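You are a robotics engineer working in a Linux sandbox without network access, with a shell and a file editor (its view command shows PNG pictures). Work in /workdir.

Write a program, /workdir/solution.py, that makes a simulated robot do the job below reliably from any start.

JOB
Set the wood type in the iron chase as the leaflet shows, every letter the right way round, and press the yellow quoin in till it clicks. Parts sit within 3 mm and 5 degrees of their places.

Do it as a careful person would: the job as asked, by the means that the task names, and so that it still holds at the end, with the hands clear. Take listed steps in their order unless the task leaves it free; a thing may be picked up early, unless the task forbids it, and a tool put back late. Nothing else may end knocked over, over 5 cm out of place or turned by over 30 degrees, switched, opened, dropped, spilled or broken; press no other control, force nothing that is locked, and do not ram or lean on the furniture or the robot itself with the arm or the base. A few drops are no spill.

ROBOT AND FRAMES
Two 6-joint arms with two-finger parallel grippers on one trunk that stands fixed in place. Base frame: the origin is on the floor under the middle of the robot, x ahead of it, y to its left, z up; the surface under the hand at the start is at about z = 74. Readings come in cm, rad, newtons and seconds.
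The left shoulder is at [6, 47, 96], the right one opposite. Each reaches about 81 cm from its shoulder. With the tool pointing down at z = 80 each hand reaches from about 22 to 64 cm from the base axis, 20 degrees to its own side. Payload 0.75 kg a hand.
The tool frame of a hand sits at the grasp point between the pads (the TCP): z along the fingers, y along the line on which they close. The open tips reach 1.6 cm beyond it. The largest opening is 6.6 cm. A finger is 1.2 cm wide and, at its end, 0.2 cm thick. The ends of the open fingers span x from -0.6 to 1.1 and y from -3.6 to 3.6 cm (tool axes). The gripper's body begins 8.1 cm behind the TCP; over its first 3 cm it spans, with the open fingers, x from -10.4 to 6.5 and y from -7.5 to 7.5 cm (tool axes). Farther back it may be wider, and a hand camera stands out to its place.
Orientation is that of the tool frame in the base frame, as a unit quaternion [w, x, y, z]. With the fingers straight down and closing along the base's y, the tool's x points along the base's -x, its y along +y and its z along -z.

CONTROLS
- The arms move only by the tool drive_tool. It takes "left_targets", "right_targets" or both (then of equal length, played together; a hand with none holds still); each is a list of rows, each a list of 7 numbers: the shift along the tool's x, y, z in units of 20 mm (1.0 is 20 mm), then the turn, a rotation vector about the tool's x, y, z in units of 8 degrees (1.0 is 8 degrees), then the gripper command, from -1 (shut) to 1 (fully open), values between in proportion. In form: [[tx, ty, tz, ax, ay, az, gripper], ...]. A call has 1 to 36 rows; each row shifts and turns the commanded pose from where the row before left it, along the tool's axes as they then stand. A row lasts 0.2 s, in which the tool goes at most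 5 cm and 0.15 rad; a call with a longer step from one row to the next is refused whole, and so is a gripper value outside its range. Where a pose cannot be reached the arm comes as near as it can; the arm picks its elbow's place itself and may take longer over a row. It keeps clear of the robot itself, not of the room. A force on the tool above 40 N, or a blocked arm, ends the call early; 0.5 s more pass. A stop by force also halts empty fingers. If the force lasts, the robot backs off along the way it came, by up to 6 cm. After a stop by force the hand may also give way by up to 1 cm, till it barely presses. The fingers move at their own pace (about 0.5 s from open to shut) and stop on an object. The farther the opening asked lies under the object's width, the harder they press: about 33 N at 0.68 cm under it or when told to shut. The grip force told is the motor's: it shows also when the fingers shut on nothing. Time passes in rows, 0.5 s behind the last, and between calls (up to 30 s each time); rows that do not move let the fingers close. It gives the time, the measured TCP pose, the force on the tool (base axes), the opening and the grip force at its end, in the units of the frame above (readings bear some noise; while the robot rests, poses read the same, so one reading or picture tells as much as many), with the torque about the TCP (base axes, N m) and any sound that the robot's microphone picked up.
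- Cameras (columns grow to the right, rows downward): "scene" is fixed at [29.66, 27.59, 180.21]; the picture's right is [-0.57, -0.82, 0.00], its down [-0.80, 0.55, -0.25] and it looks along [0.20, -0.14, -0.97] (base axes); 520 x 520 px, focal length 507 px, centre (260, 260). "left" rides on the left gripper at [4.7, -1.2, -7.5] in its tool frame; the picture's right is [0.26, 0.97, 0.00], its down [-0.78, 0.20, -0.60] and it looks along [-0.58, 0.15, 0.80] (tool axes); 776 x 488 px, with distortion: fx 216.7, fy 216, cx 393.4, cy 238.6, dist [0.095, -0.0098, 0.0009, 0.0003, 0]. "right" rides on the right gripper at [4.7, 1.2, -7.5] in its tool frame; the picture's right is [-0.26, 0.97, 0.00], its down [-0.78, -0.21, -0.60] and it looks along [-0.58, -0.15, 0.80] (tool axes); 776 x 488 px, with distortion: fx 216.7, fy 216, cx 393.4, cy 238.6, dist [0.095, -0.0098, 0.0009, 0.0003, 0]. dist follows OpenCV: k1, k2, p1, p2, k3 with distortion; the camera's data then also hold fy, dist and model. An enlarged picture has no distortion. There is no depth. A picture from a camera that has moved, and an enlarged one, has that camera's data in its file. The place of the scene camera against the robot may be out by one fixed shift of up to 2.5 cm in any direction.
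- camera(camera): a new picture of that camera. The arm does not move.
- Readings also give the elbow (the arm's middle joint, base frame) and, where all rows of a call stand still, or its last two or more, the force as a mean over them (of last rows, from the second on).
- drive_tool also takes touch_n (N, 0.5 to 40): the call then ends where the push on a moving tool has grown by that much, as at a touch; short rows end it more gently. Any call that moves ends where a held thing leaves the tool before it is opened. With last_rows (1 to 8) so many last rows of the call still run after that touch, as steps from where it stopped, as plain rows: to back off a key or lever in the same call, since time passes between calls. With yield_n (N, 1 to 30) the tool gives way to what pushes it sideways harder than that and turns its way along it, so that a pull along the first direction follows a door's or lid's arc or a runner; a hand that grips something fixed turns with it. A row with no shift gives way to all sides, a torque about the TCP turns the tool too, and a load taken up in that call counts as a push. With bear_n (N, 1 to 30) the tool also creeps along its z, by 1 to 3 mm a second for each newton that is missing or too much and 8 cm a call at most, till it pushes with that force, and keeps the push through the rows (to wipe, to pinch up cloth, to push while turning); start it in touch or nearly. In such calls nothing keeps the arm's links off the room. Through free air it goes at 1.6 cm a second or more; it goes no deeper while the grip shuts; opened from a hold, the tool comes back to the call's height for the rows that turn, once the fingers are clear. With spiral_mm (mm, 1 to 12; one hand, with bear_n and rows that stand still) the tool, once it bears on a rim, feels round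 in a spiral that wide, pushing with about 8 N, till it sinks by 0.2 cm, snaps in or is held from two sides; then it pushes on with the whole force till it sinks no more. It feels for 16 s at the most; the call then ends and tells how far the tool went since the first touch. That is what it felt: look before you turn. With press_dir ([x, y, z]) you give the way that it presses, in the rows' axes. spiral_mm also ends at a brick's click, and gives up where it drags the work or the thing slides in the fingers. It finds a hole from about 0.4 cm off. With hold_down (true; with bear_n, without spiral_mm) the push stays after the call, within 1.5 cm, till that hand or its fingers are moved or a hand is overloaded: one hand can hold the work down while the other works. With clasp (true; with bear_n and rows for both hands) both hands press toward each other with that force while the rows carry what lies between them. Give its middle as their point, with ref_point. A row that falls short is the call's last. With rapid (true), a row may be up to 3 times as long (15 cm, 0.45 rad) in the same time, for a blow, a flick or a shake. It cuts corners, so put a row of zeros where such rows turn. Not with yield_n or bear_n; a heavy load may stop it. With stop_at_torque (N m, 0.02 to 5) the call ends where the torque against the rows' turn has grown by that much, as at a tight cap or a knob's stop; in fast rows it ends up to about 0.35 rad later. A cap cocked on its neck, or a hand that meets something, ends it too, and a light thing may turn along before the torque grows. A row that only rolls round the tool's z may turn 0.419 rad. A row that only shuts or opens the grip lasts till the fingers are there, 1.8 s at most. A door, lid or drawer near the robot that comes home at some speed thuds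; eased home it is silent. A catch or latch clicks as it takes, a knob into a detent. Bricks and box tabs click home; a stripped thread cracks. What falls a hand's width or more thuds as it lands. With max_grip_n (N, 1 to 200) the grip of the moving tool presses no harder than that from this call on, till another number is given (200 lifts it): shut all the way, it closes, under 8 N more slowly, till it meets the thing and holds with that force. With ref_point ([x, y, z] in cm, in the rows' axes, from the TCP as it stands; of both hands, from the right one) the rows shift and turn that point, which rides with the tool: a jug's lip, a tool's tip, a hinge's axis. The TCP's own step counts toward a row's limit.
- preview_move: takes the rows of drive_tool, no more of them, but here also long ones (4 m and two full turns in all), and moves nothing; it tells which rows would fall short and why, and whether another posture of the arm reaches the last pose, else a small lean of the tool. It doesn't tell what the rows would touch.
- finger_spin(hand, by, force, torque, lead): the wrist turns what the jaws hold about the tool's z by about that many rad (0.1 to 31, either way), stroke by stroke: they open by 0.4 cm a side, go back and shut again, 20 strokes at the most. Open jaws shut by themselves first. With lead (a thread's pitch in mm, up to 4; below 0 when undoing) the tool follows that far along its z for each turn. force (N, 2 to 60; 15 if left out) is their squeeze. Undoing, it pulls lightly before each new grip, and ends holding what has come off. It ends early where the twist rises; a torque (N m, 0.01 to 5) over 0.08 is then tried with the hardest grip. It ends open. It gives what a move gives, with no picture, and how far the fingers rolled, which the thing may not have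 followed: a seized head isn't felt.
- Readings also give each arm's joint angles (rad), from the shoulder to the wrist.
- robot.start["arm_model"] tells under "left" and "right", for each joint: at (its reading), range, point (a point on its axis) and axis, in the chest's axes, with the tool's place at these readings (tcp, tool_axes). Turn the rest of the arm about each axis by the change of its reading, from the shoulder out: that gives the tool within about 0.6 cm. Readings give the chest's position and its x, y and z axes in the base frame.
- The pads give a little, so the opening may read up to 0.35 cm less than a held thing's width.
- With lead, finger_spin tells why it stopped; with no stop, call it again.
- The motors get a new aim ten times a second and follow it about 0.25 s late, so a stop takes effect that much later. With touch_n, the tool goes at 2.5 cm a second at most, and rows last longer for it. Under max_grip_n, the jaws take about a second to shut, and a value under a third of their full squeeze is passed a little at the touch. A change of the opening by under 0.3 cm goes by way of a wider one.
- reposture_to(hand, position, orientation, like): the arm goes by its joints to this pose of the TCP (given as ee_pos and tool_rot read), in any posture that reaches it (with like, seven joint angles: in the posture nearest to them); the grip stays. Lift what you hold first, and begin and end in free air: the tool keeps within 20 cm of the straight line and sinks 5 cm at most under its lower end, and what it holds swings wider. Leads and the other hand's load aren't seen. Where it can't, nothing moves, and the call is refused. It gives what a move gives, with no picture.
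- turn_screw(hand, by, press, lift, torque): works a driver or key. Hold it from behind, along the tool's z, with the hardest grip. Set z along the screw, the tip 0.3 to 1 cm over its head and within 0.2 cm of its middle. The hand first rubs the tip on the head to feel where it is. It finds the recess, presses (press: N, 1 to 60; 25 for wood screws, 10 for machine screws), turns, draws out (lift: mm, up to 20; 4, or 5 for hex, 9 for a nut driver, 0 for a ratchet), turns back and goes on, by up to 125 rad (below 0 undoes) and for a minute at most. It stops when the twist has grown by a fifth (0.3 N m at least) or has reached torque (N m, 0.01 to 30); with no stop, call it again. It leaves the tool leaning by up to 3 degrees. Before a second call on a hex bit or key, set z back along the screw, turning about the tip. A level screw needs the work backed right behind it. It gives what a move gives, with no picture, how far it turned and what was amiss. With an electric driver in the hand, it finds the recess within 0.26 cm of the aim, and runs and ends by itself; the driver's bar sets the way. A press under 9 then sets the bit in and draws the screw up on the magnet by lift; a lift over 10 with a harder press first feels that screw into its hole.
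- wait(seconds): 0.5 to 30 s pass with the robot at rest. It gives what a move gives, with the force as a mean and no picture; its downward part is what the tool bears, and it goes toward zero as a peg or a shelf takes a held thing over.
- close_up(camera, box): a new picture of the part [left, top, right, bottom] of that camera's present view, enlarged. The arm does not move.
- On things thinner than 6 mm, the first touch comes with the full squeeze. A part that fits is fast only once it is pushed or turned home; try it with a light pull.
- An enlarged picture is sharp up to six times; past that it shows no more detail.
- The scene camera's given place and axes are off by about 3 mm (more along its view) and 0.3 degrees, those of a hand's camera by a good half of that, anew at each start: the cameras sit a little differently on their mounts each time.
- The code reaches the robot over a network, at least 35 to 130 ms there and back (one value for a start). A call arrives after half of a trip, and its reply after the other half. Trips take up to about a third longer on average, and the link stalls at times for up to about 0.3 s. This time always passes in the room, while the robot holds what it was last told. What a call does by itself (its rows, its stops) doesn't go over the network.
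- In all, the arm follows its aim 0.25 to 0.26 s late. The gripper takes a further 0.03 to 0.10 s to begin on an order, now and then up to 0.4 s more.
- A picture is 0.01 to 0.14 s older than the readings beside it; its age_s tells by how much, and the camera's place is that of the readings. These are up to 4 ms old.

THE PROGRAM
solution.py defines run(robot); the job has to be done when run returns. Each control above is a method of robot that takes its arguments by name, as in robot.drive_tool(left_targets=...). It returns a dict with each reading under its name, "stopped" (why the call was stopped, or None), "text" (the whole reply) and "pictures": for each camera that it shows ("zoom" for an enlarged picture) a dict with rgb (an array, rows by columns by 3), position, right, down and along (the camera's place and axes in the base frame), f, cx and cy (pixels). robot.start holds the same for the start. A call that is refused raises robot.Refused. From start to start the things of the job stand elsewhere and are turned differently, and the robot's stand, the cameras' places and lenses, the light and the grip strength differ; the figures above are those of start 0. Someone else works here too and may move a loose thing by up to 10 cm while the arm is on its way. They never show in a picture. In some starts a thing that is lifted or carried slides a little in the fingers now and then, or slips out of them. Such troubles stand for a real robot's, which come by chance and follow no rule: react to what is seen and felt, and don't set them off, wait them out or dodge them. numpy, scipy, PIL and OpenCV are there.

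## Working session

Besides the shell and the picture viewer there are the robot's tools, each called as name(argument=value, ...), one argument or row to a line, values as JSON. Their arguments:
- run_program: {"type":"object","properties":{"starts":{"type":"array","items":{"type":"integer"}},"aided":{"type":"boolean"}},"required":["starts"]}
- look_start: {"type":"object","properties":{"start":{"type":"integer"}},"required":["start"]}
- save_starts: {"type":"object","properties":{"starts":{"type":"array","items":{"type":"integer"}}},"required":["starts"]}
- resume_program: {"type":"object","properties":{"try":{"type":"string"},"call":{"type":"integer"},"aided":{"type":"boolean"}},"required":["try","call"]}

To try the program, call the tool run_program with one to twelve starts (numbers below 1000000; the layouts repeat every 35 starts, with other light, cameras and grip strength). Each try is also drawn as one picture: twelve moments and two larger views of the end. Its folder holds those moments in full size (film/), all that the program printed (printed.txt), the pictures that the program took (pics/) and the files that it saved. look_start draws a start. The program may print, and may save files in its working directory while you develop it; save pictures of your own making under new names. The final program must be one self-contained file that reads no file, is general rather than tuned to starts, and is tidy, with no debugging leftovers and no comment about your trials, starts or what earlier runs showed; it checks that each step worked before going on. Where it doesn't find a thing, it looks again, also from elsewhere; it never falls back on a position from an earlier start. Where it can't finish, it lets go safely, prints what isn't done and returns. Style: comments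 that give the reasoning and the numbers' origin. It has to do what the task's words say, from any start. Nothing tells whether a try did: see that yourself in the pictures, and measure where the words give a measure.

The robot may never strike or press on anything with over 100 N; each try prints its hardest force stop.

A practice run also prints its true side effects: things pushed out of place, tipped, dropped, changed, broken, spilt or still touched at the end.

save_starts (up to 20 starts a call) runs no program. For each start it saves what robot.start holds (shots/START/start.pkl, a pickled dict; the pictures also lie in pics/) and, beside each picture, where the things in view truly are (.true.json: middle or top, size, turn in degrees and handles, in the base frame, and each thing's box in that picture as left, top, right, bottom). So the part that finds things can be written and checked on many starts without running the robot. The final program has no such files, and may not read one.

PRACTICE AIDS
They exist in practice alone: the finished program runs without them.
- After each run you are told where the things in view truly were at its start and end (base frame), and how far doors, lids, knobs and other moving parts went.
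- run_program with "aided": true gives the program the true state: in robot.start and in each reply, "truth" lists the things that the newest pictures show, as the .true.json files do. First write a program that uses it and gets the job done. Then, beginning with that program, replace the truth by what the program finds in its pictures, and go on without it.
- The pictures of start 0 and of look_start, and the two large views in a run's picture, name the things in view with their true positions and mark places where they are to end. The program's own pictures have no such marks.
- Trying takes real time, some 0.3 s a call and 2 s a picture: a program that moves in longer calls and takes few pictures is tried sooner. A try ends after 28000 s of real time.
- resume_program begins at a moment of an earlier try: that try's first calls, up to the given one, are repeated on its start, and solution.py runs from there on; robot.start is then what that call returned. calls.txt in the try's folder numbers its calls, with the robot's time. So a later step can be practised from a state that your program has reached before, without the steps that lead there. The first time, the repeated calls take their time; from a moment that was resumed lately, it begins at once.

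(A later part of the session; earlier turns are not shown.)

```bash
cd /workdir; cat src/e_*.py src/f_*.py
```

```text
# ======================================================================================
# The arm's geometry, worked out from robot.start["arm_model"]. The joints are: heading,
# shoulder, elbow, forearm roll, wrist pitch and tool roll.
# ======================================================================================

SHOULDER = np.array([6.0, 47.0, 96.0])      # the left one; the right is its mirror image
UPPER_ARM, FOREARM, HAND_LENGTH = np.array([5.955, 0, 30.0]), 30.0, 19.98
JOINT_AXES = np.array([EZ, EY, EY, EZ, EY, EZ])
LINKS = np.array([0 * EZ, UPPER_ARM, FOREARM * EZ, 0 * EZ, 0 * EZ, HAND_LENGTH * EZ])
# The joints' ranges, less a margin for errors; a nearly straight elbow or wrist is hard to steer.
LOWEST, HIGHEST = np.array([-2.9, -1.7, 0.42, -1.4, 0.2, -2.92]), np.array([2.9, 1.17, 2.62, 1.4, 1.7, 2.92])
STRAIGHT_ELBOW = 0.3
TRUNK_X, TRUNK_Z = 19.0, 87.0               # preview_move keeps the hand 1.5 cm less far from the robot's stand
DOWN = np.diag([-1.0, 1.0, -1.0])


def chain(shoulder, q):
    """The tool's pose, and each joint's axis and a point on it."""
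    R, p, axes, points = np.eye(3), shoulder, [], []
    for turn, axis, link in zip(rot(JOINT_AXES * q[:, None]), JOINT_AXES, LINKS):
        axes.append(R @ axis)
        points.append(p)
        R = R @ turn
        p = p + R @ link
    return pose(p, R), np.array(axes), np.array(points)


def joints_for(shoulder, T):
    """The joint angles, elbow up, for one tool pose or a stack. Out of reach the elbow is straight."""
    wrist = T[..., :3, 3] - T[..., :3, 2] * HAND_LENGTH - shoulder
    upper, kink = length(UPPER_ARM), np.arctan2(UPPER_ARM[0], UPPER_ARM[2])
    bend = np.arccos(np.clip((length(wrist) ** 2 - upper ** 2 - FOREARM ** 2) / (2 * upper * FOREARM), -1, 1))
    heading = np.arctan2(wrist[..., 1], wrist[..., 0])
    pitch = (np.arctan2(length(wrist[..., :2]), wrist[..., 2])
             - np.arctan2(FOREARM * np.sin(bend), upper + FOREARM * np.cos(bend)))
    outward = np.stack([np.cos(heading), np.sin(heading), 0 * heading], -1)
    forearm = outward * np.sin(pitch + bend)[..., None] + EZ * np.cos(pitch + bend)[..., None]
    sideways = np.cross(EZ, outward)
    M = np.stack([np.cross(sideways, forearm), sideways, forearm], -2) @ T[..., :3, :3]
    return np.stack([heading, pitch - kink, bend + kink, np.arctan2(M[..., 1, 2], M[..., 0, 2]),
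                     np.arccos(np.clip(M[..., 2, 2], -1, 1)), np.arctan2(M[..., 2, 1], -M[..., 2, 0])], -1)


def weight_torques(axes, points, tool):
    """Roughly the torque (N m) of the arm's own weight on each joint."""
    masses = ((1.2, (points[1] + points[2]) / 2, 2), (1.0, (points[2] + points[3]) / 2, 3),
              (1.0, tool[:3, 3] - 13 * tool[:3, 2], 6))
    return sum(0.0981 * mass * (np.cross(middle - points, -EZ) * axes).sum(1) * (np.arange(6) < carriers)
               for mass, middle, carriers in masses)


# ======================================================================================
# Driving an arm. Two things stand between an order and the fingertips. The joints stick
# within a band about their aim, which the readings show. And the fingertips aren't where
# they are read, which the hand's camera shows.
# ======================================================================================

STIFFNESS = np.array([80.0, 80.0, 80.0, 35.0, 20.0, 20.0])      # N m per rad
STICKING = np.array([4.5, 15.0, 7.0, 3.0, 3.0, 5.0]) * 1e-3     # half that band, in rad
SCATTER = np.array([1.2, 1.5, 5.0, 3.0, 4.0, 3.0]) * 1e-3       # of where a joint comes to rest
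FULL_GAP = 6.6
HAND_BOX = [120, 20, 660, 360]      # the part of a hand camera's view with the fingers and what lies ahead
# Expected errors of: the joints' zeros, their sag for each N m, the robot's place in the
# world (the scene camera may be 2.5 cm out), and the camera's place on the hand.
EXPECTED = np.r_[0.015, 0.015, 0.02, 0.06, 0.04, 0.03, 1e-5, 1e-3, 2e-3, 3e-3, 3e-3, 1e-5,
                 1.5, 1.5, 0.5, 0.006, 0.006, 0.008, 0.2, 0.2, 0.2, 0.003, 0.003, 0.003]
NO_FORCE = np.zeros(3)
GATE, BERTH = (34, 26, 98, -0.7), (4, 24, 100, -1.65)   # an arm parks by way of the first at the second


class Setback(Exception):
    """A step didn't work, and the bench has to be looked over before the next."""


def read_pose(reply, hand):
    return pose(reply[hand + "_ee_pos"], Rotation.from_quat(np.roll(reply[hand + "_tool_rot"], -1)).as_matrix())


def between(T0, T1, stride):
    """Poses on the straight way from T0 to T1, stride cm or a matching turn apart."""
    step = offset(T1, T0)
    n = int(max(length(step[:3]), 20 * length(step[3:])) / stride) + 1
    return [moved(T0, step * k / n) for k in range(1, n + 1)]


class Arm:
    def __init__(self, robot, name):
        self.robot, self.name, self.side = robot, name, 1 if name == "left" else -1
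        self.shoulder = SHOULDER * (1, self.side, 1)
        self.ordered = read_pose(robot.start, name)
        self.mount = inv(self.ordered) @ View.of(robot.start["pictures"][name]).T
        self.base, self.errors, self.doubt = pose(), np.zeros(24), np.diag(EXPECTED ** 2)
        self.lag = np.c_[np.array([0, 0.01, 0, 0, 0, 0]), STICKING]     # each joint's sag and width
        self.lag_doubt = np.array([np.diag([0.015, 0.15 * width]) ** 2 for width in STICKING])
        self.opening, self.force, self.parked = FULL_GAP, NO_FORCE, False
        self.load, self.seat = None, None       # the part that is held, and its pose in the tool's frame
        self.read(robot.start)

    def read(self, reply):
        self.q = joints_for(self.shoulder, read_pose(reply, self.name))
        self.gap, self.reply = reply[self.name + "_finger_gap"], reply

    # ---- where the hand truly is -----------------------------------------------------

    def slip(self, q):
        """By how much the joints' true angles exceed their readings q."""
        tool, axes, points = chain(self.shoulder, q)
        return self.errors[:6] + self.errors[6:12] * weight_torques(axes, points, tool)

    @property
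    def stand(self):
        return moved(self.base, self.errors[12:18])

    def tool_at(self, q):
        return self.stand @ chain(self.shoulder, q + self.slip(q))[0]

    @property
    def tool(self):
        return self.tool_at(self.q)

    @property
    def lens(self):
        """The camera's pose in the tool's frame."""
        return moved(self.mount, self.errors[18:])

    def joints(self, T):
        """The readings at which the tool truly has the pose T."""
        q = joints_for(self.shoulder, inv(self.stand) @ T)
        return q - self.slip(q)

    def strain(self, T):
        """For each of these poses: 0 if it is easy to reach, up to 1 with the arm stretched, else infinite."""
        T = inv(self.stand) @ T
        q = joints_for(self.shoulder, T)
        read = q - self.errors[:6]
        within = ((np.minimum(q, read) > LOWEST) & (np.maximum(q, read) < HIGHEST)).all(-1)
        near = within & (T[:, 0, 3] < TRUNK_X + 17)
        x, _, z = np.moveaxis(apply(T[near], hand_points(FULL_GAP)), -1, 0)
        within[near] = ((x > TRUNK_X) | (z > TRUNK_Z)).all(-1)
        return np.where(within, np.clip(1 - (q[..., 2] - LOWEST[2]) / 0.35, 0, 1) ** 2, np.inf)

    def photograph(self):
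        """A view from the hand's camera, posed as well as the calibration so far allows."""
        view = View.of(self.robot.close_up(camera=self.name, box=HAND_BOX)["pictures"]["zoom"])
        self.q = joints_for(self.shoulder, view.T @ inv(self.mount))
        view.T = self.tool @ self.lens
        return view

    def camera_slopes(self):
        """How the camera's pose changes with each of the errors."""
        tool, axes, points = chain(self.shoulder, self.q + self.slip(self.q))
        torques, stand = weight_torques(axes, points, tool), self.stand
        eye, axes, points = (stand @ tool @ self.lens)[:3, 3], axes @ stand[:3, :3].T, apply(stand, points)
        by_joints = np.c_[np.cross(axes, eye - points), axes].T
        by_stand = np.block([[np.eye(3), np.cross(np.eye(3), eye - stand[:3, 3]).T], [np.zeros((3, 3)), np.eye(3)]])
        return np.hstack([by_joints, by_joints * torques, by_stand, np.kron(np.eye(2), (stand @ tool)[:3, :3])])

    def learn(self, slopes, surprise, covariance):
        """One step of a Kalman filter on the errors."""
        gain = self.doubt @ slopes.T @ np.linalg.inv(slopes @ self.doubt @ slopes.T + covariance)
        self.errors = self.errors + gain @ surprise
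        self.doubt = self.doubt - gain @ slopes @ self.doubt
        self.doubt = (self.doubt + self.doubt.T) / 2

    # ---- moving ----------------------------------------------------------------------

    def drive(self, rows, **options):
        grip = float(2 * self.opening / FULL_GAP - 1)
        rows = [[*map(float, row / np.repeat((2, 8 * DEG), 3)), grip] for row in rows]
        self.read(self.robot.drive_tool(**{self.name + "_targets": rows}, **options))
        if self.reply["stopped"]:
            self.ordered, self.force = read_pose(self.reply, self.name), NO_FORCE
            raise Setback(self.reply["stopped"])

    def grip(self, opening):
        self.opening = min(opening, FULL_GAP)
        self.drive([np.zeros(6)])

    def send(self, aims, **options):
        """Plays joint aims as rows, with steps between where the rows would be too long."""
        rows, poses = [], [self.ordered]
        last = joints_for(self.shoulder, self.ordered)
        for aim in aims:
            for n in itertools.count(1):
                more = [chain(self.shoulder, last + (aim - last) * k / n)[0] for k in range(1, n + 1)]
                steps = [inv(a) @ b for a, b in zip(poses[-1:] + more, more)]
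                steps = np.array([np.r_[T[:3, 3], rotvec(T[:3, :3])] for T in steps])
                if length(steps[:, :3]).max() < 4.5 and length(steps[:, 3:]).max() < 0.145:
                    break
            rows, poses, last = rows + list(steps), poses + more, aim
        for first in range(0, len(rows), 36):
            self.drive(rows[first:first + 36], **options)
            self.ordered = poses[min(first + 36, len(rows))]

    def follow(self, path, force=NO_FORCE, free=True, **options):
        """Leads the joints through the readings in path. Each joint that is to move is aimed past its
        goal by the width it sticks, and all against their sag. The push at the fingertips changes to
        force (N) on the way. After a move that nothing hindered (free), what is left teaches sag and width."""
        start, aims, ways = self.q, [], np.zeros(6)
        turning = start
        tool, axes, points = chain(self.shoulder, path[-1])
        give = np.cross(axes, (apply(tool, TIP) - points) / 100) @ self.stand[:3, :3].T / STIFFNESS[:, None]
        for k, q in enumerate(path):
            going = np.abs(q - turning) > 0.6 * SCATTER
            ways, turning = np.where(going, np.sign(q - turning), ways), np.where(going, q, turning)
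            push = self.force + (force - self.force) * (k + 1) / len(path)
            aims.append(q + ways * self.lag[:, 1] - self.lag[:, 0] + give @ push)
            aims[-1][2] = max(aims[-1][2], STRAIGHT_ELBOW)
        self.lag_doubt += np.diag([0.02, 0.004]) ** 2 * min(length(q - start), 1.0)
        self.force, self.parked = np.array(force, float), False
        self.send(aims + aims[-1:], **options)
        if free and not self.force.any():
            self.learn_lag(self.q - path[-1], ways)

    def learn_lag(self, left, ways):
        """A Kalman filter for each joint that has moved. A miss far beyond the scatter means that
        something held the arm back, and teaches nothing."""
        slopes = np.c_[np.ones(6), -ways]
        spread = np.einsum("ji,jik,jk->j", slopes, self.lag_doubt, slopes) + SCATTER ** 2
        if (np.abs(left) > 3 * np.sqrt(spread) + STICKING)[ways != 0].sum() > 1:
            return
        for j in np.nonzero(ways)[0]:
            doubt = self.lag_doubt[j]
            gain = doubt @ slopes[j] / spread[j]
            self.lag[j] = np.clip(self.lag[j] + gain * left[j], (-0.035, 0.3 * STICKING[j]), (0.035, 1.6 * STICKING[j]))
            self.lag_doubt[j] = doubt - np.outer(gain, slopes[j] @ doubt) + np.diag([0.4, 0.1]) * SCATTER[j] ** 2

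    def path_through(self, poses):
        """Readings for a run of near poses, with the tool's roll kept from wrapping round."""
        path = np.unwrap([self.q] + [self.joints(T) for T in poses], axis=0)[1:]
        path[:, 5] = np.clip(path[:, 5], -3.0, 3.0)
        return path

    def slide(self, T, stride=0.6, **options):
        """Goes straight to the tool pose T."""
        self.follow(self.path_through(between(self.tool, T, stride)), **options)

    def is_over(self, T):
        """Whether the tool is turned about like these poses, and about above them."""
        tool = self.tool
        return ((length(T[..., :2, 3] - tool[:2, 3]) < 1.5)
                & ((T[..., :3, :3] * tool[:3, :3]).sum((-1, -2)) > 1 + 2 * np.cos(15 * DEG)))

    def bodies(self):
        """The two fingers and the load, if any, where they are now."""
        if self.load is None:
            return fingers(self.tool, self.gap)
        self.load.T = self.tool @ self.seat
        return fingers(self.tool, self.gap) + [self.load]

    def points(self):
        """The outline of the hand and its load, in the tool's frame."""
        hand = hand_points(max(self.gap, self.opening))
        return hand if self.load is None else np.vstack([hand, apply(self.seat, self.load.kind.corners)])

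    def raised(self, T, floor):
        """T, lifted till all of the hand and its load is above floor."""
        return shifted(T, EZ * max(floor - apply(T, self.points())[:, 2].min(), 0))

    def travel(self, T, floor, leaflet):
        """Rises above floor and crosses over to T. The wrist goes straight, which keeps it within reach,
        and the tool's roll goes the way that its range allows. The lowest point sinks no lower than
        at either end, and all gives way to the leaflet."""
        start, outline = self.raised(self.tool, floor), self.points()
        path = list(self.path_through(between(self.tool, start, 1.2)))
        rolls = path[-1][5], self.joints(T)[5]
        heights = [apply(X, outline)[:, 2].min() for X in (start, T)]
        wrists = [apply(X, -HAND_LENGTH * EZ) for X in (start, T)]
        tilt = turn_between(start[:3, 2], T[:3, 2])
        n = int(max(length(wrists[1] - wrists[0]) / 2.5, length(tilt) / 0.08, abs(rolls[1] - rolls[0]) / 0.13)) + 3
        for share in (1 - np.cos(np.pi * np.arange(1, n + 1) / n)) / 2:
            X = pose(wrists[0] + (wrists[1] - wrists[0]) * share, rot(tilt * share) @ start[:3, :3])
            X = X @ pose(HAND_LENGTH * EZ)
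            roll = rolls[0] + (rolls[1] - rolls[0]) * share
            X = X @ pose(R=rot(EZ * (roll - self.joints(X)[5])))
            X = shifted(X, EZ * (heights[0] + (heights[1] - heights[0]) * share - apply(X, outline)[:, 2].min()))
            back = max(leaflet.depth(apply(X, outline)).max() + 8 * share * (1 - share), 0)
            q = self.joints(shifted(X, -back * leaflet.T[:3, 0]))
            path.append(np.r_[q[:5], roll])
        self.follow(path)

    def fixed_pose(self, x, y, z, heading):
        """Readings for the fingers pointing down at a point of the base frame, mirrored for the right arm."""
        return joints_for(self.shoulder, pose((x, y * self.side, z), rot(EZ * heading * self.side) @ DOWN))

    def anchor(self):
        """Rows are relative, so the order has to be known: after a stop this sets it anew."""
        T = chain(self.shoulder, self.q - self.lag[:, 0])[0]
        self.read(self.robot.reposture_to(
            hand=self.name, position=T[:3, 3].tolist(), like=list(self.reply[self.name + "_joint angles"]),
            orientation=np.roll(Rotation.from_matrix(T[:3, :3]).as_quat(), 1).tolist()))
        self.ordered = T

    def park(self, *room):
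        """Folds the arm beside the trunk, out of the scene camera's and the other arm's way."""
        if not self.parked:
            gate = self.fixed_pose(*GATE)
            if room:
                self.travel(self.tool_at(gate), *room)
            self.follow([gate, self.fixed_pose(*BERTH)])
            self.parked = True

    def unpark(self):
        if self.parked:
            self.follow([self.fixed_pose(*GATE)])
```

```bash
cd /workdir; cat src/g_*.py
```

```text
# ======================================================================================
# What is known of the bench, and how pictures keep it true.
# ======================================================================================

TILE = 28.0     # cm across an enlarged picture of the scene camera: about 18 pixels to the cm
SURE, LIKELY, DOUBTFUL = 0.75, 0.6, 0.42    # shares of matching edge points; a wrong letter gets 0.3 to 0.65


class Scene:
    def __init__(self, robot):
        self.robot, self.parts = robot, []
        self.eye = None         # the scene camera's pose
        self.leaflet = None
        self.stale = False      # whether something is known to have got away

    def bodies(self, *left_out):
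        return [body for body in (BENCH, CHASE, *self.parts) if body not in left_out]

    def missing(self):
        """The kinds of which fewer have been found than the leaflet lists."""
        return [kind for kind in KINDS.values() if self.surplus(kind) < 0]

    def surplus(self, kind):
        return sum(part.kind is kind for part in self.parts) - sum(place.kind is kind for place in PLACES)

    def on_table(self, spot):
        """The pictures on the leaflet are coloured like the parts themselves."""
        return self.leaflet.depth(spot) < -1

    def forget(self, part):
        self.parts.remove(part)
        self.stale = True

    # ---- the scene camera ------------------------------------------------------------

    def enlarge(self, plain, point, width):
        """An enlarged picture, width cm across, about a point."""
        half = min(width * plain.scale(point), plain.width) / 2
        middle = np.clip(plain.pixels(point), half, np.array([plain.width, plain.height]) - half)
        box = [float(v) for v in (*(middle - half), *(middle + half))]
        view = View.of(self.robot.close_up(camera="scene", box=box)["pictures"]["zoom"])
        view.T = plain.T
        return view

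    def find_chase(self):
        """Finds the green mat with the chase on it. Returns the pose of the robot's base, or None."""
        plain = View.of(self.robot.camera(camera="scene")["pictures"]["scene"])
        given = plain.T
        plain.T = shifted(given, (-46, 0, -MAT_HEIGHT))     # the middle of the arms' reach
        plain.T = inv(find_mat(plain)) @ plain.T
        wide = self.enlarge(plain, np.array([-4.5, 0, 0]), 76)
        # Seen from a metre away, a slight tilt and a shift look alike, so the given tilt is kept.
        for reaches, expected in (((14, 10, 6), 2), ((4, 3), 1)):
            freedom = {wide: np.array([expected] * 3 + [0.005, 0.005, 0.02 * expected]), CHASE: freedom_of(0.03, 0.1, True)}
            matches = fit(wide, [BENCH, CHASE], freedom, reaches)[0]
        if matches.get(BENCH, UNSEEN)[0] < DOUBTFUL:
            return None
        self.eye = plain.T = wide.T
        self.leaflet = find_leaflet(plain)
        base = self.eye @ inv(given)
        heading = rot(EZ * rotvec(base[:3, :3])[2])
        chase = inv(base)[:3, 3] * (1, 1, 0) + EZ * MAT_HEIGHT
        return pose(-heading @ chase, heading)

    def survey(self):
        """With the arms parked: checks the known parts and seeks the others."""
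        plain = View.of(self.robot.camera(camera="scene")["pictures"]["scene"])
        plain.T, tiles = self.eye, []
        wanted = [part.middle for part in self.parts] + [spot for spot in block_spots(plain, self.bodies()) if self.on_table(spot)]

        def closer(point, radius):
            around = point + radius * np.vstack([np.eye(3)[:2], -np.eye(3)[:2]])
            around = np.vstack([around[plain.shows(around)], point])
            for tile in tiles:
                if tile.shows(around, 0).all():
                    return tile
            # A new picture leans toward the other things that are to be seen.
            near = np.array([p for p in wanted + [point] if length(p - point) < 0.7 * TILE])
            lean = near.mean(0) - point
            tiles.append(self.enlarge(plain, point + unit(lean) * min(length(lean), TILE / 2 - radius - 1), TILE))
            return tiles[-1]

        self.check_chase(plain, closer)
        for part in list(self.parts):
            if not self.confirm(part, closer):
                self.parts.remove(part)
        # Packed type is hard to make out afresh, so what is missing is first sought at its place.
        for place in PLACES:
            twin = Part(place.kind, place.T)
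            twin.flat, twin.match = True, 1.0
            if (self.surplus(place.kind) < 0 and all(part.distance(twin.middle) > 0.3 for part in self.parts)
                    and self.confirm(twin, closer)):
                twin.match = twin.seen
                self.parts.append(twin)
        self.detect(plain, closer)
        self.stale = False

    def confirm(self, part, closer):
        """Whether a part is still there. The hands' cameras measure better, so its pose is
        changed only if it has clearly moved."""
        radius, others = part.kind.half[1] + 2.5, self.bodies(part)
        close, twin = closer(part.middle, radius).window(part.middle, 18, 2 * radius + 2), Part(part.kind, part.T)
        least, twin.flat = min(LIKELY, part.match - 0.25), part.flat
        part.seen = fit(close, others + [twin], {twin: freedom_of(0.15, 2, part.flat)}, (5, 3))[0].get(twin, UNSEEN)[0]
        if part.seen < least:
            twin.T = part.T
            part.seen = refine(close, twin, others, (6, 4, 3))
        if part.seen >= least and length((twin.middle - part.middle)[:2]) > 0.3:
            part.T, part.flat = twin.T, twin.flat
        return part.seen >= least

    def check_chase(self, plain, closer):
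        """Makes sure that the chase is where it was, or seeks it anew on the mat."""
        before = CHASE.T
        for _ in range(2):
            if self.follow_chase(closer(CHASE.T[:3, 3], 12), [])[0] > LIKELY:
                return
            self.move_chase(find_gap(plain))
        self.move_chase(before)

    def move_chase(self, T):
        """What lies in the chase goes along with it."""
        for part in self.parts:
            if beyond_opening(part.middle) < 0:
                part.T = T @ inv(CHASE.T) @ part.T
        CHASE.T = T

    def follow_chase(self, view, hand):
        before = CHASE.T
        found = self.refit(view, CHASE, self.bodies(CHASE) + hand, True)
        T, CHASE.T = CHASE.T, before
        self.move_chase(T)
        return found

    def detect(self, view, closer, carried=()):
        """Adds the parts that a view shows. closer gives the best picture of a point."""
        def known():
            return self.bodies() + list(carried)

        def admit(part, least):
            if part is None or min(part.match, part.purity) < least:
                return
            if any(other.distance(part.middle) < 0.3 for other in self.parts):
                return
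            self.parts.append(part)
            if self.surplus(part.kind) > 0:
                self.parts.remove(min((p for p in self.parts if p.kind is part.kind), key=lambda p: p.match))

        for kind in self.missing():
            for T in bar_spots(view, known(), kind) if kind.long else ():
                if self.surplus(kind) < 0 and self.on_table(T[:3, 3]):
                    admit(match_bar(closer(T[:3, 3], 10.5), T, kind, known()), 0.55)
        # First all letters compete for each spot. What is left over must be one of those still missing,
        # and may be in poor light.
        for first in (True, False):
            tried = []
            while True:
                kinds = [kind for kind in (KINDS.values() if first else self.missing()) if not kind.long]
                spots = [spot for spot in block_spots(view, known())
                         if self.on_table(spot) and all(length(spot - old) > 1 for old in tried)]
                if not spots or len(tried) > 60 or all(kind.long for kind in self.missing()):
                    break
                for spot in spots:
                    tried.append(spot)
                    if all(length((spot - part.middle)[:2]) > 1.5 for part in self.parts):
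                        admit(self.identify(closer(spot, 4.5), spot, known(), kinds), LIKELY if first else DOUBTFUL)
                        if not first:
                            break

    @staticmethod
    def identify(view, spot, known, kinds):
        best = None
        for turns, leans in ((UPRIGHT, UPRIGHT), (UPRIGHT, LEANS), (ON_SIDE, UPRIGHT)):
            if best is None or min(best.match, best.purity) < 0.8:
                part = match_block(view, spot, known, kinds, turns, leans)
                best = part if best is None or part is not None and part.score > best.score else best
        return best

    # ---- the hands' cameras ----------------------------------------------------------

    def look(self, arm, *subjects):
        """Takes a picture from a hand. It improves the arm's calibration and the poses of the chase, of the
        parts nearby, of the load and of subjects, which may have moved more than others.
        Returns the view, the bodies of the hand, and whether the bench was recognised."""
        view, slopes = arm.photograph(), arm.camera_slopes()
        expected, spread = view.T, np.sqrt(np.diag(slopes @ arm.doubt @ slopes.T))
        carried = arm.bodies()
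        # How far off the drawing may lie, as an angle.
        blur = spread[3:].max() + spread[:3].max() / view.T[2, 3]
        if blur > 1.5 * DEG:
            aim_view(view, self.bodies(arm.load), carried, min(2.5 * blur / DEG, 14))
        elif blur < 0.6 * DEG:
            share, count = self.follow_chase(view, [body for body in carried if body is not arm.load])
            self.stale |= count > 150 and share < 0.3
            carried = arm.bodies()
        near = [part for part in self.parts if part is not arm.load
                and length(part.middle - view.T[:3, 3]) < 26 + part.kind.half[1]
                and view.shows(apply(part.T, part.kind.corners)).sum() > 4]
        before = {body: body.T for body in (CHASE, *near)}
        freedom = {view: 3 * spread + freedom_of(0.1, 0.4), CHASE: freedom_of(0.03, 0.1, True),
                   **{part: freedom_of(0.06, 1, part.flat) for part in near}}
        reaches = (24, 16, 10, 5, 3) if blur > 1.5 * DEG else (12, 6, 3) if blur > 0.4 * DEG else (6, 3)
        matches, covariances = fit(view, self.bodies(arm.load) + carried, freedom, reaches, carried)
        shares, counts = np.transpose([matches.get(body, UNSEEN) for body in (BENCH, CHASE)])
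        recognised = counts.sum() > 50 and shares @ counts > LIKELY * counts.sum()
        if recognised:
            arm.learn(slopes, offset(view.T, expected), 4 * covariances[view] + np.diag(freedom_of(0.02, 0.07) ** 2))
        for body, T in before.items():
            if not recognised or matches.get(body, UNSEEN)[0] < LIKELY:
                body.T = T
        view.T, hand = arm.tool @ arm.lens, arm.bodies()[:2]
        if arm.load is not None:
            self.follow_load(view, arm, self.bodies(arm.load) + hand)
        for part in near:
            share, count = matches.get(part, UNSEEN)
            self.stale |= recognised and part not in subjects and count > 80 and share < 0.25
        for part in subjects:
            self.follow_part(view, part, self.bodies(part) + hand)
        return view, hand, recognised

    @staticmethod
    def refit(view, body, others, flat=False):
        """Fits a body, with a wider search if it isn't found at once. Returns its match."""
        start, best = body.T, (-1, 0, body.T)
        for reaches, freedom in (((8, 5, 3), (0.2, 4)), ((30, 20, 12, 6, 3), (0.5, 12))):
            body.T = start
            freedom = freedom_of(freedom[0] / 2, freedom[1] / 8, True) if flat else freedom_of(*freedom)
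            found = fit(view, others + [body], {body: freedom}, reaches)[0].get(body, UNSEEN)
            best = max(best, (*found, body.T), key=lambda result: result[0])
            if best[0] > SURE or not found[1]:
                break
        body.T = best[2] if best[0] > (LIKELY if flat else DOUBTFUL) else start
        return best[:2]

    def follow_load(self, view, arm, others):
        arm.load.seen = self.refit(view, arm.load, others)[0]
        arm.seat = inv(arm.tool) @ arm.load.T

    def follow_part(self, view, part, others):
        """Fits a part that lies somewhere, or forgets it if it doesn't show."""
        part.seen = self.refit(view, part, others)[0]
        if part.seen < DOUBTFUL:
            return self.forget(part)
        # One picture tells the distance of a bar and the tilt of anything poorly. But whatever a part can
        # lean on is 0.9 cm high at least, so one that seems to lie nearly flat does.
        level = turned(part.T, tilt_of(part.T), part.middle)
        bottom = apply(level, part.kind.corners)[:, 2].min()
        hover = bottom - support(np.r_[part.middle[:2], bottom], [b for b in others if isinstance(b, Part)], -0.3)
        slope = np.abs(part.T[2, :3] - level[2, :3]) * 2 * part.kind.half
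        part.flat = slope.max() < 0.55 and abs(hover) < (0.5 if part.kind.long else 0.35)
        if part.flat:
            ray = part.middle - view.T[:3, 3]
            part.T = shifted(level, -ray * hover / ray[2])
            fit(view, others + [part], {part: freedom_of(0.2, 3, True)}, (5, 3))

    def find_fingers(self, arm, view, hand):
        """Teaches an empty arm where its camera sits, from where its fingers show."""
        before = [finger.T for finger in hand]
        freedom = {finger: freedom_of(0.3, 0.01) for finger in hand}
        matches = fit(view, self.bodies() + hand, freedom, (14, 8, 5, 3))[0]
        if all(matches.get(finger, UNSEEN)[0] > LIKELY for finger in hand):
            shift = np.mean([(inv(T) @ finger.T)[:3, 3] for finger, T in zip(hand, before)], 0)
            arm.learn(np.eye(24)[18:21], -shift, 0.05 ** 2 * np.eye(3))
```

```bash
cd /workdir; cat src/h_*.py
```

```text
# ======================================================================================
# Choosing grasps. The far corners of the table and of the chase are reached only with the
# hand leaning toward its shoulder, and a hand can lean only about the line on which it
# closes. Where no one grasp serves both ends, the part is put down in between.
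# Costs are in rough units of risk; what can't be done costs infinitely much.
# ======================================================================================

REGRASP = 3.0
SPARE = 0.5         # between a part and each open finger
PAD_GIVE = 0.15     # a held part is about this much wider than the gap reads
NUDGE = 1.0         # N with which a part is laid against another; the chase slides from about 3 N on
LET_GO = 0.12       # a part is released this far above the ground, the scatter of the arm's height


class Relief:
    """The height of everything on the table. The hand comes and goes vertically, so it is clear
    all the way if it is above this at its lowest."""
    CELL, CORNER = 0.1, np.array([-45.0, -80.0])
    MARGINS = ((1, 0.0), (4, 0.08), (7, 0.2))       # cells sideways and cm upward
    COSTS = np.array([np.inf, 3.0, 0.8, 0.0])       # by the number of margins kept

    def __init__(self, parts, leaflet):
        heights = np.full((900, 1600), TABLE_Z, np.float32)
        pieces = [(rect(*BOARD), 0)] + [(outline @ CHASE.T[:2, :2].T + CHASE.T[:2, 3], top)
                                        for outline, top in ((CHASE_OUTLINE, WALL_Z), (OPENING, BED_Z))]
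        boxes = [apply(part.T, middle + SIGNS * half) for part in parts for middle, half in part.kind.boxes]
        pieces += sorted(((box[:, :2], box[:, 2].max()) for box in boxes), key=lambda piece: piece[1])
        for outline, top in pieces:
            fill(heights, [cv2.convexHull(np.float32((outline - self.CORNER) / self.CELL)[:, ::-1].copy())], float(top))
        self.maps = [cv2.dilate(heights, cv2.getStructuringElement(cv2.MORPH_ELLIPSE, (2 * n + 1,) * 2)) + up
                     for n, up in self.MARGINS]
        self.leaflet = leaflet

    def cells(self, points):
        rows, columns = (((points[..., k] - self.CORNER[k]) / self.CELL + 0.5).astype(np.int32) for k in (0, 1))
        return np.clip(rows, 0, 899) * 1600 + np.clip(columns, 0, 1599)

    def heights(self, points, margin):
        return self.maps[margin].take(self.cells(points))

    def cost(self, points):
        """For each of a stack of outlines."""
        depth = np.full(len(points), -np.inf)
        near = self.leaflet.depth(points[:, 0]) > -20
        depth[near] = self.leaflet.depth(points[near]).max(-1)
        cells = self.cells(points)
        return self.COSTS[sum((points[..., 2] > heights.take(cells)).all(-1) & (depth < -0.3 - 0.5 * k)
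                              for k, heights in enumerate(self.maps))]


class Holds:
    """Ways to hold a part: the tool's poses in its frame, the widths held, and their costs."""

    def __init__(self, holds):
        self.T, self.widths, self.costs = (np.array(column) for column in zip(*holds))


def hold(closing, lean, point, straight=-EZ):
    """The tool's pose with the fingertips about a point, leaning by so many degrees from straight."""
    z = rot(closing * lean * DEG) @ straight
    return pose(point, np.c_[np.cross(closing, z), closing, z]) @ pose(-TIP)


def list_holds(kind):
    """Holds in the middle of a part, those that are off its middle, and awkward ones as a last resort."""
    central, aside, awkward = [], [], []
    middle, half = kind.boxes[-1 if kind.name == "quoin" else 0]
    # The lowest that a fingertip may come, above the part's bottom. On a block it has to pass over the
    # chase's wall or a strip. The quoin fills its gap, so it can only be held by the knob.
    lowest = {"strip": 0.35, "quoin": QUOIN[2] + 0.3}.get(kind.name, WALL_Z - BED_Z) - kind.half[2]
    leans = [(lean, (lowest + TIP_HALF * abs(np.sin(lean * DEG))) * EZ)
             for lean in (-50, -44, -37, -30, -20, -10, 0, 10, 20, 30, 37, 44, 50)]
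    for axis, sign in itertools.product(np.nonzero(half < 2.5)[0], (1, -1)):
        closing, across, width = sign * np.eye(3)[axis], np.eye(3)[1 - axis % 2], 2 * half[axis]
        room = half @ across - 0.75
        for lean, point in leans if axis < 2 else ():
            central.append((hold(closing, lean, point), width, 0))
            for shift in (-5, -2.5, 0, 2.5, 5) if room > 5 and abs(lean) < 40 else (-room, 0, room) if room < 5 else ():
                if shift:
                    aside.append((hold(closing, lean, point + shift * across), width, 0.9 * abs(shift) / max(room, 0.5)))
                # Beside an obstacle: one finger nearly touching the part, and less deep.
                awkward += [(hold(closing, lean, point + shift * across + side * closing + up * EZ), width - 0.2, 1 + 5 * up)
                            for side in (-0.25, 0.25) for up in (0, 0.35)]
        if not kind.long or axis == 2:
            # Held at half its height, a block can be turned over from one face to the next.
            central += [(hold(closing, lean, middle, EX if axis == 2 else -EZ), width, 1 + 2 * (axis == 2))
                        for lean in range(-180, 180, 15)]
    for angle in range(0, 360, 10) if not kind.long else ():
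        # Far out, the hand has to lean straight toward its shoulder and takes a block as it comes:
        # the block either squares up or stays pinched by its corners.
        closing = rot(EZ * angle * DEG) @ EX
        awkward += [(hold(closing, lean, point - 0.5 * EZ), 2 * np.abs(closing) @ half, 2) for lean, point in leans]
    return Holds(central), Holds(central + aside), Holds(awkward)


HOLDS = {kind: list_holds(kind) for kind in KINDS.values()}


def posture(arm, tools):
    """The cost of reaching each of a stack of tool poses, and of rising from it."""
    costs, use = np.full(tools.shape[:-2], np.inf), tools[..., 2, 2] < -0.55
    tools = tools[use]
    # Staying where it is counts in a pose's favour, so that a closer look doesn't overturn a plan for nothing.
    costs[use] = (arm.strain(tools) + arm.strain(shifted(tools, 3.5 * EZ)) + 3.0 * (1 + tools[:, 2, 2])
                  - 0.8 * arm.is_over(tools))
    return costs


def crowding(tools, gaps, relief, costs):
    """Adds to costs that of the hand's nearness to things, with the fingers that far apart."""
    costs, use = costs.copy(), np.isfinite(costs)
    tools, points = np.float32(tools[use]), np.float32(hand_points(np.broadcast_to(gaps, use.shape)[use]))
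    costs[use] += relief.cost(apply(tools, points))
    return costs


def handling(arm, tools, widths, relief, costs=0):
    """Adds to costs that of closing on, or letting go of, a part at these tool poses."""
    costs = crowding(tools, widths + 2 * SPARE, relief, costs + posture(arm, tools))
    return np.where(np.isfinite(crowding(tools, widths + 0.3, relief, costs)), costs, np.inf)


def resting_places(kind, relief, faces, in_chase):
    """Poses in which a part could be put down in the open, with any of these faces up."""
    spots = [(x, y, 0) for x in np.arange(-17.5, 9, 1.5) for y in np.arange(-28.5, 29, 1.5)]
    spots = np.array([(x, y, ground(x, y)) for x, y, _ in spots if ground(x, y) == 0 or in_chase and ground(x, y) == BED_Z])
    spots = spots[np.argsort(length(spots - (-12, 0, 0)), kind="stable")]
    outline = np.array([(x, y, 0) for x in (-1, 0, 1) for y in np.linspace(-1, 1, 15 if kind.long else 3)])
    outline = outline * (kind.half + 0.3 if kind.long else max(kind.half))
    poses = []
    for spin in rot(np.outer(np.arange(0, 360 / (2 if kind.name == "strip" else 1), 30) * DEG, EZ)):
        heights = relief.heights(spots[:, None] + outline @ spin.T, 2)
        free = spots[np.abs(heights - spots[:, 2:] - Relief.MARGINS[2][1]).max(1) < 0.05]
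        for _ in range(24 if len(faces) == 1 else 10):
            if len(free):
                for R in spin @ faces:
                    poses.append(pose(free[0] + EZ * (LET_GO - (kind.corners @ R.T)[:, 2].min()), R))
                free = free[length(free - free[0]) > (5 if len(faces) == 1 else 9)]
    return np.array(poses).reshape(-1, 4, 4)


class Berth:
    """The ways to bring a part to its place. side (1 or -1) is the way along y that its row is packed.
    A way lists the part's poses with the force on the way to each; the fingers open at the last."""

    def __init__(self, place, side, relief):
        self.place, self.side, self.relief = place, side, relief
        kind, self.ways, costs = place.kind, [], []
        home = shifted(place.in_chase, (0, 0.1 * side, 0))
        if kind.name == "quoin":
            options = [(0, 0, 0, 0)]
        elif kind.long:
            # A finger has to fit between the strip and the row before it; the strip is pushed home after.
            options = [(back, tilt, LET_GO, 1.5 * (back - 1.5) + tilt / 5) for back in (1.5, 2.0, 2.5) for tilt in (0, 10)]
        else:
            # Out of reach otherwise, a block is tipped back a little, or left short and pushed home.
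            options = [(back, tilt, lift, (2.5 + back) * (back > 0) + tilt / 4 + 6 * (lift - LET_GO))
                       for back in (0, 1.0, 1.7, 2.4) for tilt in (0, 8, 15) for lift in (LET_GO, 0.35, 0.6)]
        for back, tilt, lift, cost in options:
            T = shifted(home, (-back, 0, lift))
            way = self.way_in(turned(T, -tilt * DEG * EY, apply(T, kind.half * (-1, 0, -1))), back == 0)
            for like in kind.likes if way else ():
                self.ways.append([(CHASE.T @ T @ pose(R=like), CHASE.T[:3, :3] @ force) for T, force in way])
                costs.append(cost)
        self.costs = np.array(costs)

    def is_free(self, T):
        half = self.place.kind.half
        bottom = [(x, y, -1) for x in np.linspace(-1, 1, 5) for y in np.linspace(-1, 1, 25 if half[1] > 5 else 7)]
        points = apply(CHASE.T @ T, bottom * half)
        return (points[:, 2] > self.relief.heights(points, 1)).all()

    def way_in(self, T, snug):
        """There are only 2 mm to spare in the chase, less than the arm's scatter, so a part comes down
        well clear and is then pressed against what it is to lie beside."""
        kind, along = self.place.kind, self.side * EY
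        ahead, aside = NUDGE * EX * snug, NUDGE * along
        if kind.name == "quoin":
            # Its low end dips in first. Row 3 stands above the wall, so the quoin can be laid against that.
            tipped = shifted(turned(T, -self.side * 5 * DEG * EX, T[:3, 3]), 0.75 * EZ - 0.5 * along)
            above = shifted(T, (WALL_Z - BED_Z + 0.35) * EZ - 0.5 * along)
            return [(shifted(above, -0.6 * EX), NO_FORCE), (shifted(above, 0.15 * EX), 1.5 * ahead),
                    (shifted(tipped, 0.15 * EX + 0.55 * EZ), ahead), (shifted(tipped, 0.15 * EX + 0.55 * EZ + 0.5 * along), ahead + aside),
                    (shifted(T, 0.15 * EX + 0.4 * EZ), 0.6 * (ahead + aside))]
        if kind.long:
            tipped = shifted(turned(T, -self.side * 6 * DEG * EX, T[:3, 3]), 1.05 * EZ)
            return [(shifted(tipped, -0.6 * along), NO_FORCE), (tipped, aside), (T, 0.7 * aside)]
        shifts = sorted(itertools.product((0.5, 0.75, 1.0), (0.5, 0.75, 1.0, 1.3)), key=sum)
        for dx, dy in shifts:
            entry = shifted(T, -dx * EX * snug - dy * along + 0.1 * EZ)
            if self.is_free(entry):
                return [(entry, NO_FORCE), (T, ahead + aside)]
        # The last block of a row starts above the wall and slides down along its neighbour.
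        rise = WALL_Z + 0.4 - apply(T, kind.corners)[:, 2].min()
        for dy in (0.5, 0.75, 1.0, 1.3, 1.7):
            short = shifted(T, -0.45 * EX * snug)
            entry = shifted(short, rise * EZ - dy * along)
            if self.is_free(entry):
                return [(entry, NO_FORCE), (shifted(short, rise * EZ), 1.3 * aside), (short, aside), (T, ahead + 0.5 * aside)]
        return None

    def best_ways(self, arm, holds, widths):
        """For each hold, the cost and the number of its best way."""
        best, which = np.full(len(holds), np.inf), np.zeros(len(holds), int)
        for k in np.argsort(self.costs):
            use = np.nonzero((best > self.costs[k] + 1) & (best.min() > self.costs[k] - REGRASP))[0]
            if not len(use):
                break
            first, last = (self.ways[k][n][0] @ holds[use] for n in (0, -1))
            costs = handling(arm, last, widths[use], self.relief, self.costs[k])
            costs = (2 * costs + crowding(first, widths[use], self.relief, posture(arm, first) + self.costs[k])) / 3
            which[use[costs < best[use]]] = k
            best[use] = np.minimum(best[use], costs)
        return best, which


class Route:
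    """The cheapest chain of grasps that takes a part to a place or, with none, just out of the way."""

    def __init__(self, arms, part, relief, berth=None):
        self.arms, self.part, self.relief, self.berth = arms, part, relief, berth
        self.central, self.holds, self.awkward = HOLDS[part.kind]
        self.rests = self.to_come = None
        self.onward = np.full((len(arms), len(self.holds.T)), np.inf)      # what is left to pay with each hold
        if berth:
            self.onward = np.array([berth.best_ways(arm, self.holds.T, self.holds.widths)[0] for arm in arms])
        if not berth or self.cheapest(self.holds, self.onward)[0] > self.onward.min() + REGRASP + 0.5:
            self.add_rests()

    def add_rests(self):
        faces = rot(UPRIGHT + (ON_SIDE[:4] if self.part.T[2, 2] < 0.7 else []))
        self.rests = resting_places(self.part.kind, self.relief, faces, self.berth is not None)
        self.to_come = np.zeros(0)
        if not len(self.rests):
            return
        tools, onward = self.rests[:, None] @ self.central.T, self.onward[:, :len(self.central.T)]
        costs = np.array([handling(arm, tools, self.central.widths, self.relief) for arm in self.arms])
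        detour = 0.03 * (length(self.rests[:, :3, 3] - self.part.middle) + length(self.rests[:, :3, 3]))
        for _ in range(3):
            if self.berth:
                self.to_come = detour + REGRASP + (costs + onward[:, None] + self.central.costs).min((0, 2))
            else:
                by_chase = beyond_opening(self.rests[:, :3, 3]) < 8
                self.to_come = detour + 4 * (1 - self.rests[:, 2, 2]) + 4 * by_chase
            np.minimum(onward, (costs + self.to_come[:, None]).min(1), out=onward)

    def cheapest(self, holds, onward):
        costs = np.array([handling(arm, self.part.T @ holds.T, holds.widths, self.relief) + 0.5 * arm.parked
                          for arm in self.arms]) + holds.costs + onward
        for T in self.part.failed:
            costs += REGRASP * ((holds.T[:, :3, :3] * T[:3, :3]).sum((1, 2)) > 1 + 2 * np.cos(16 * DEG))
        which, k = np.unravel_index(costs.argmin(), costs.shape)
        return costs.min(), self.arms[which], holds.T[k], holds.widths[k]

    def grasp(self):
        """The cost, arm, hold and width of the best grasp on the part as it lies now."""
        best = self.cheapest(self.holds, self.onward)
        if best[0] > 4 * REGRASP:
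            best = min(best, self.cheapest(self.awkward, self.onward.min() + 3 * REGRASP), key=lambda grasp: grasp[0])
        return best

    def way_down(self, arm, firm):
        """The best way to put down what an arm holds, as it is seen to hold it, or None.
        Only a firm hold will do for the berth."""
        tool, width, best = inv(arm.seat)[None], np.array([arm.gap + PAD_GIVE]), (np.inf, None)
        if self.berth and firm:
            cost, which = self.berth.best_ways(arm, tool, width)
            best = (cost[0], self.berth.ways[which[0]]) if np.isfinite(cost[0]) else best
        if self.rests is None and best[0] > 2 * REGRASP:
            self.add_rests()
        if self.rests is not None and len(self.rests):
            costs = handling(arm, self.rests @ tool, width, self.relief) + self.to_come
            if costs.min() < best[0]:
                best = (costs.min(), [(self.rests[costs.argmin()], NO_FORCE)])
        return best[1]
```

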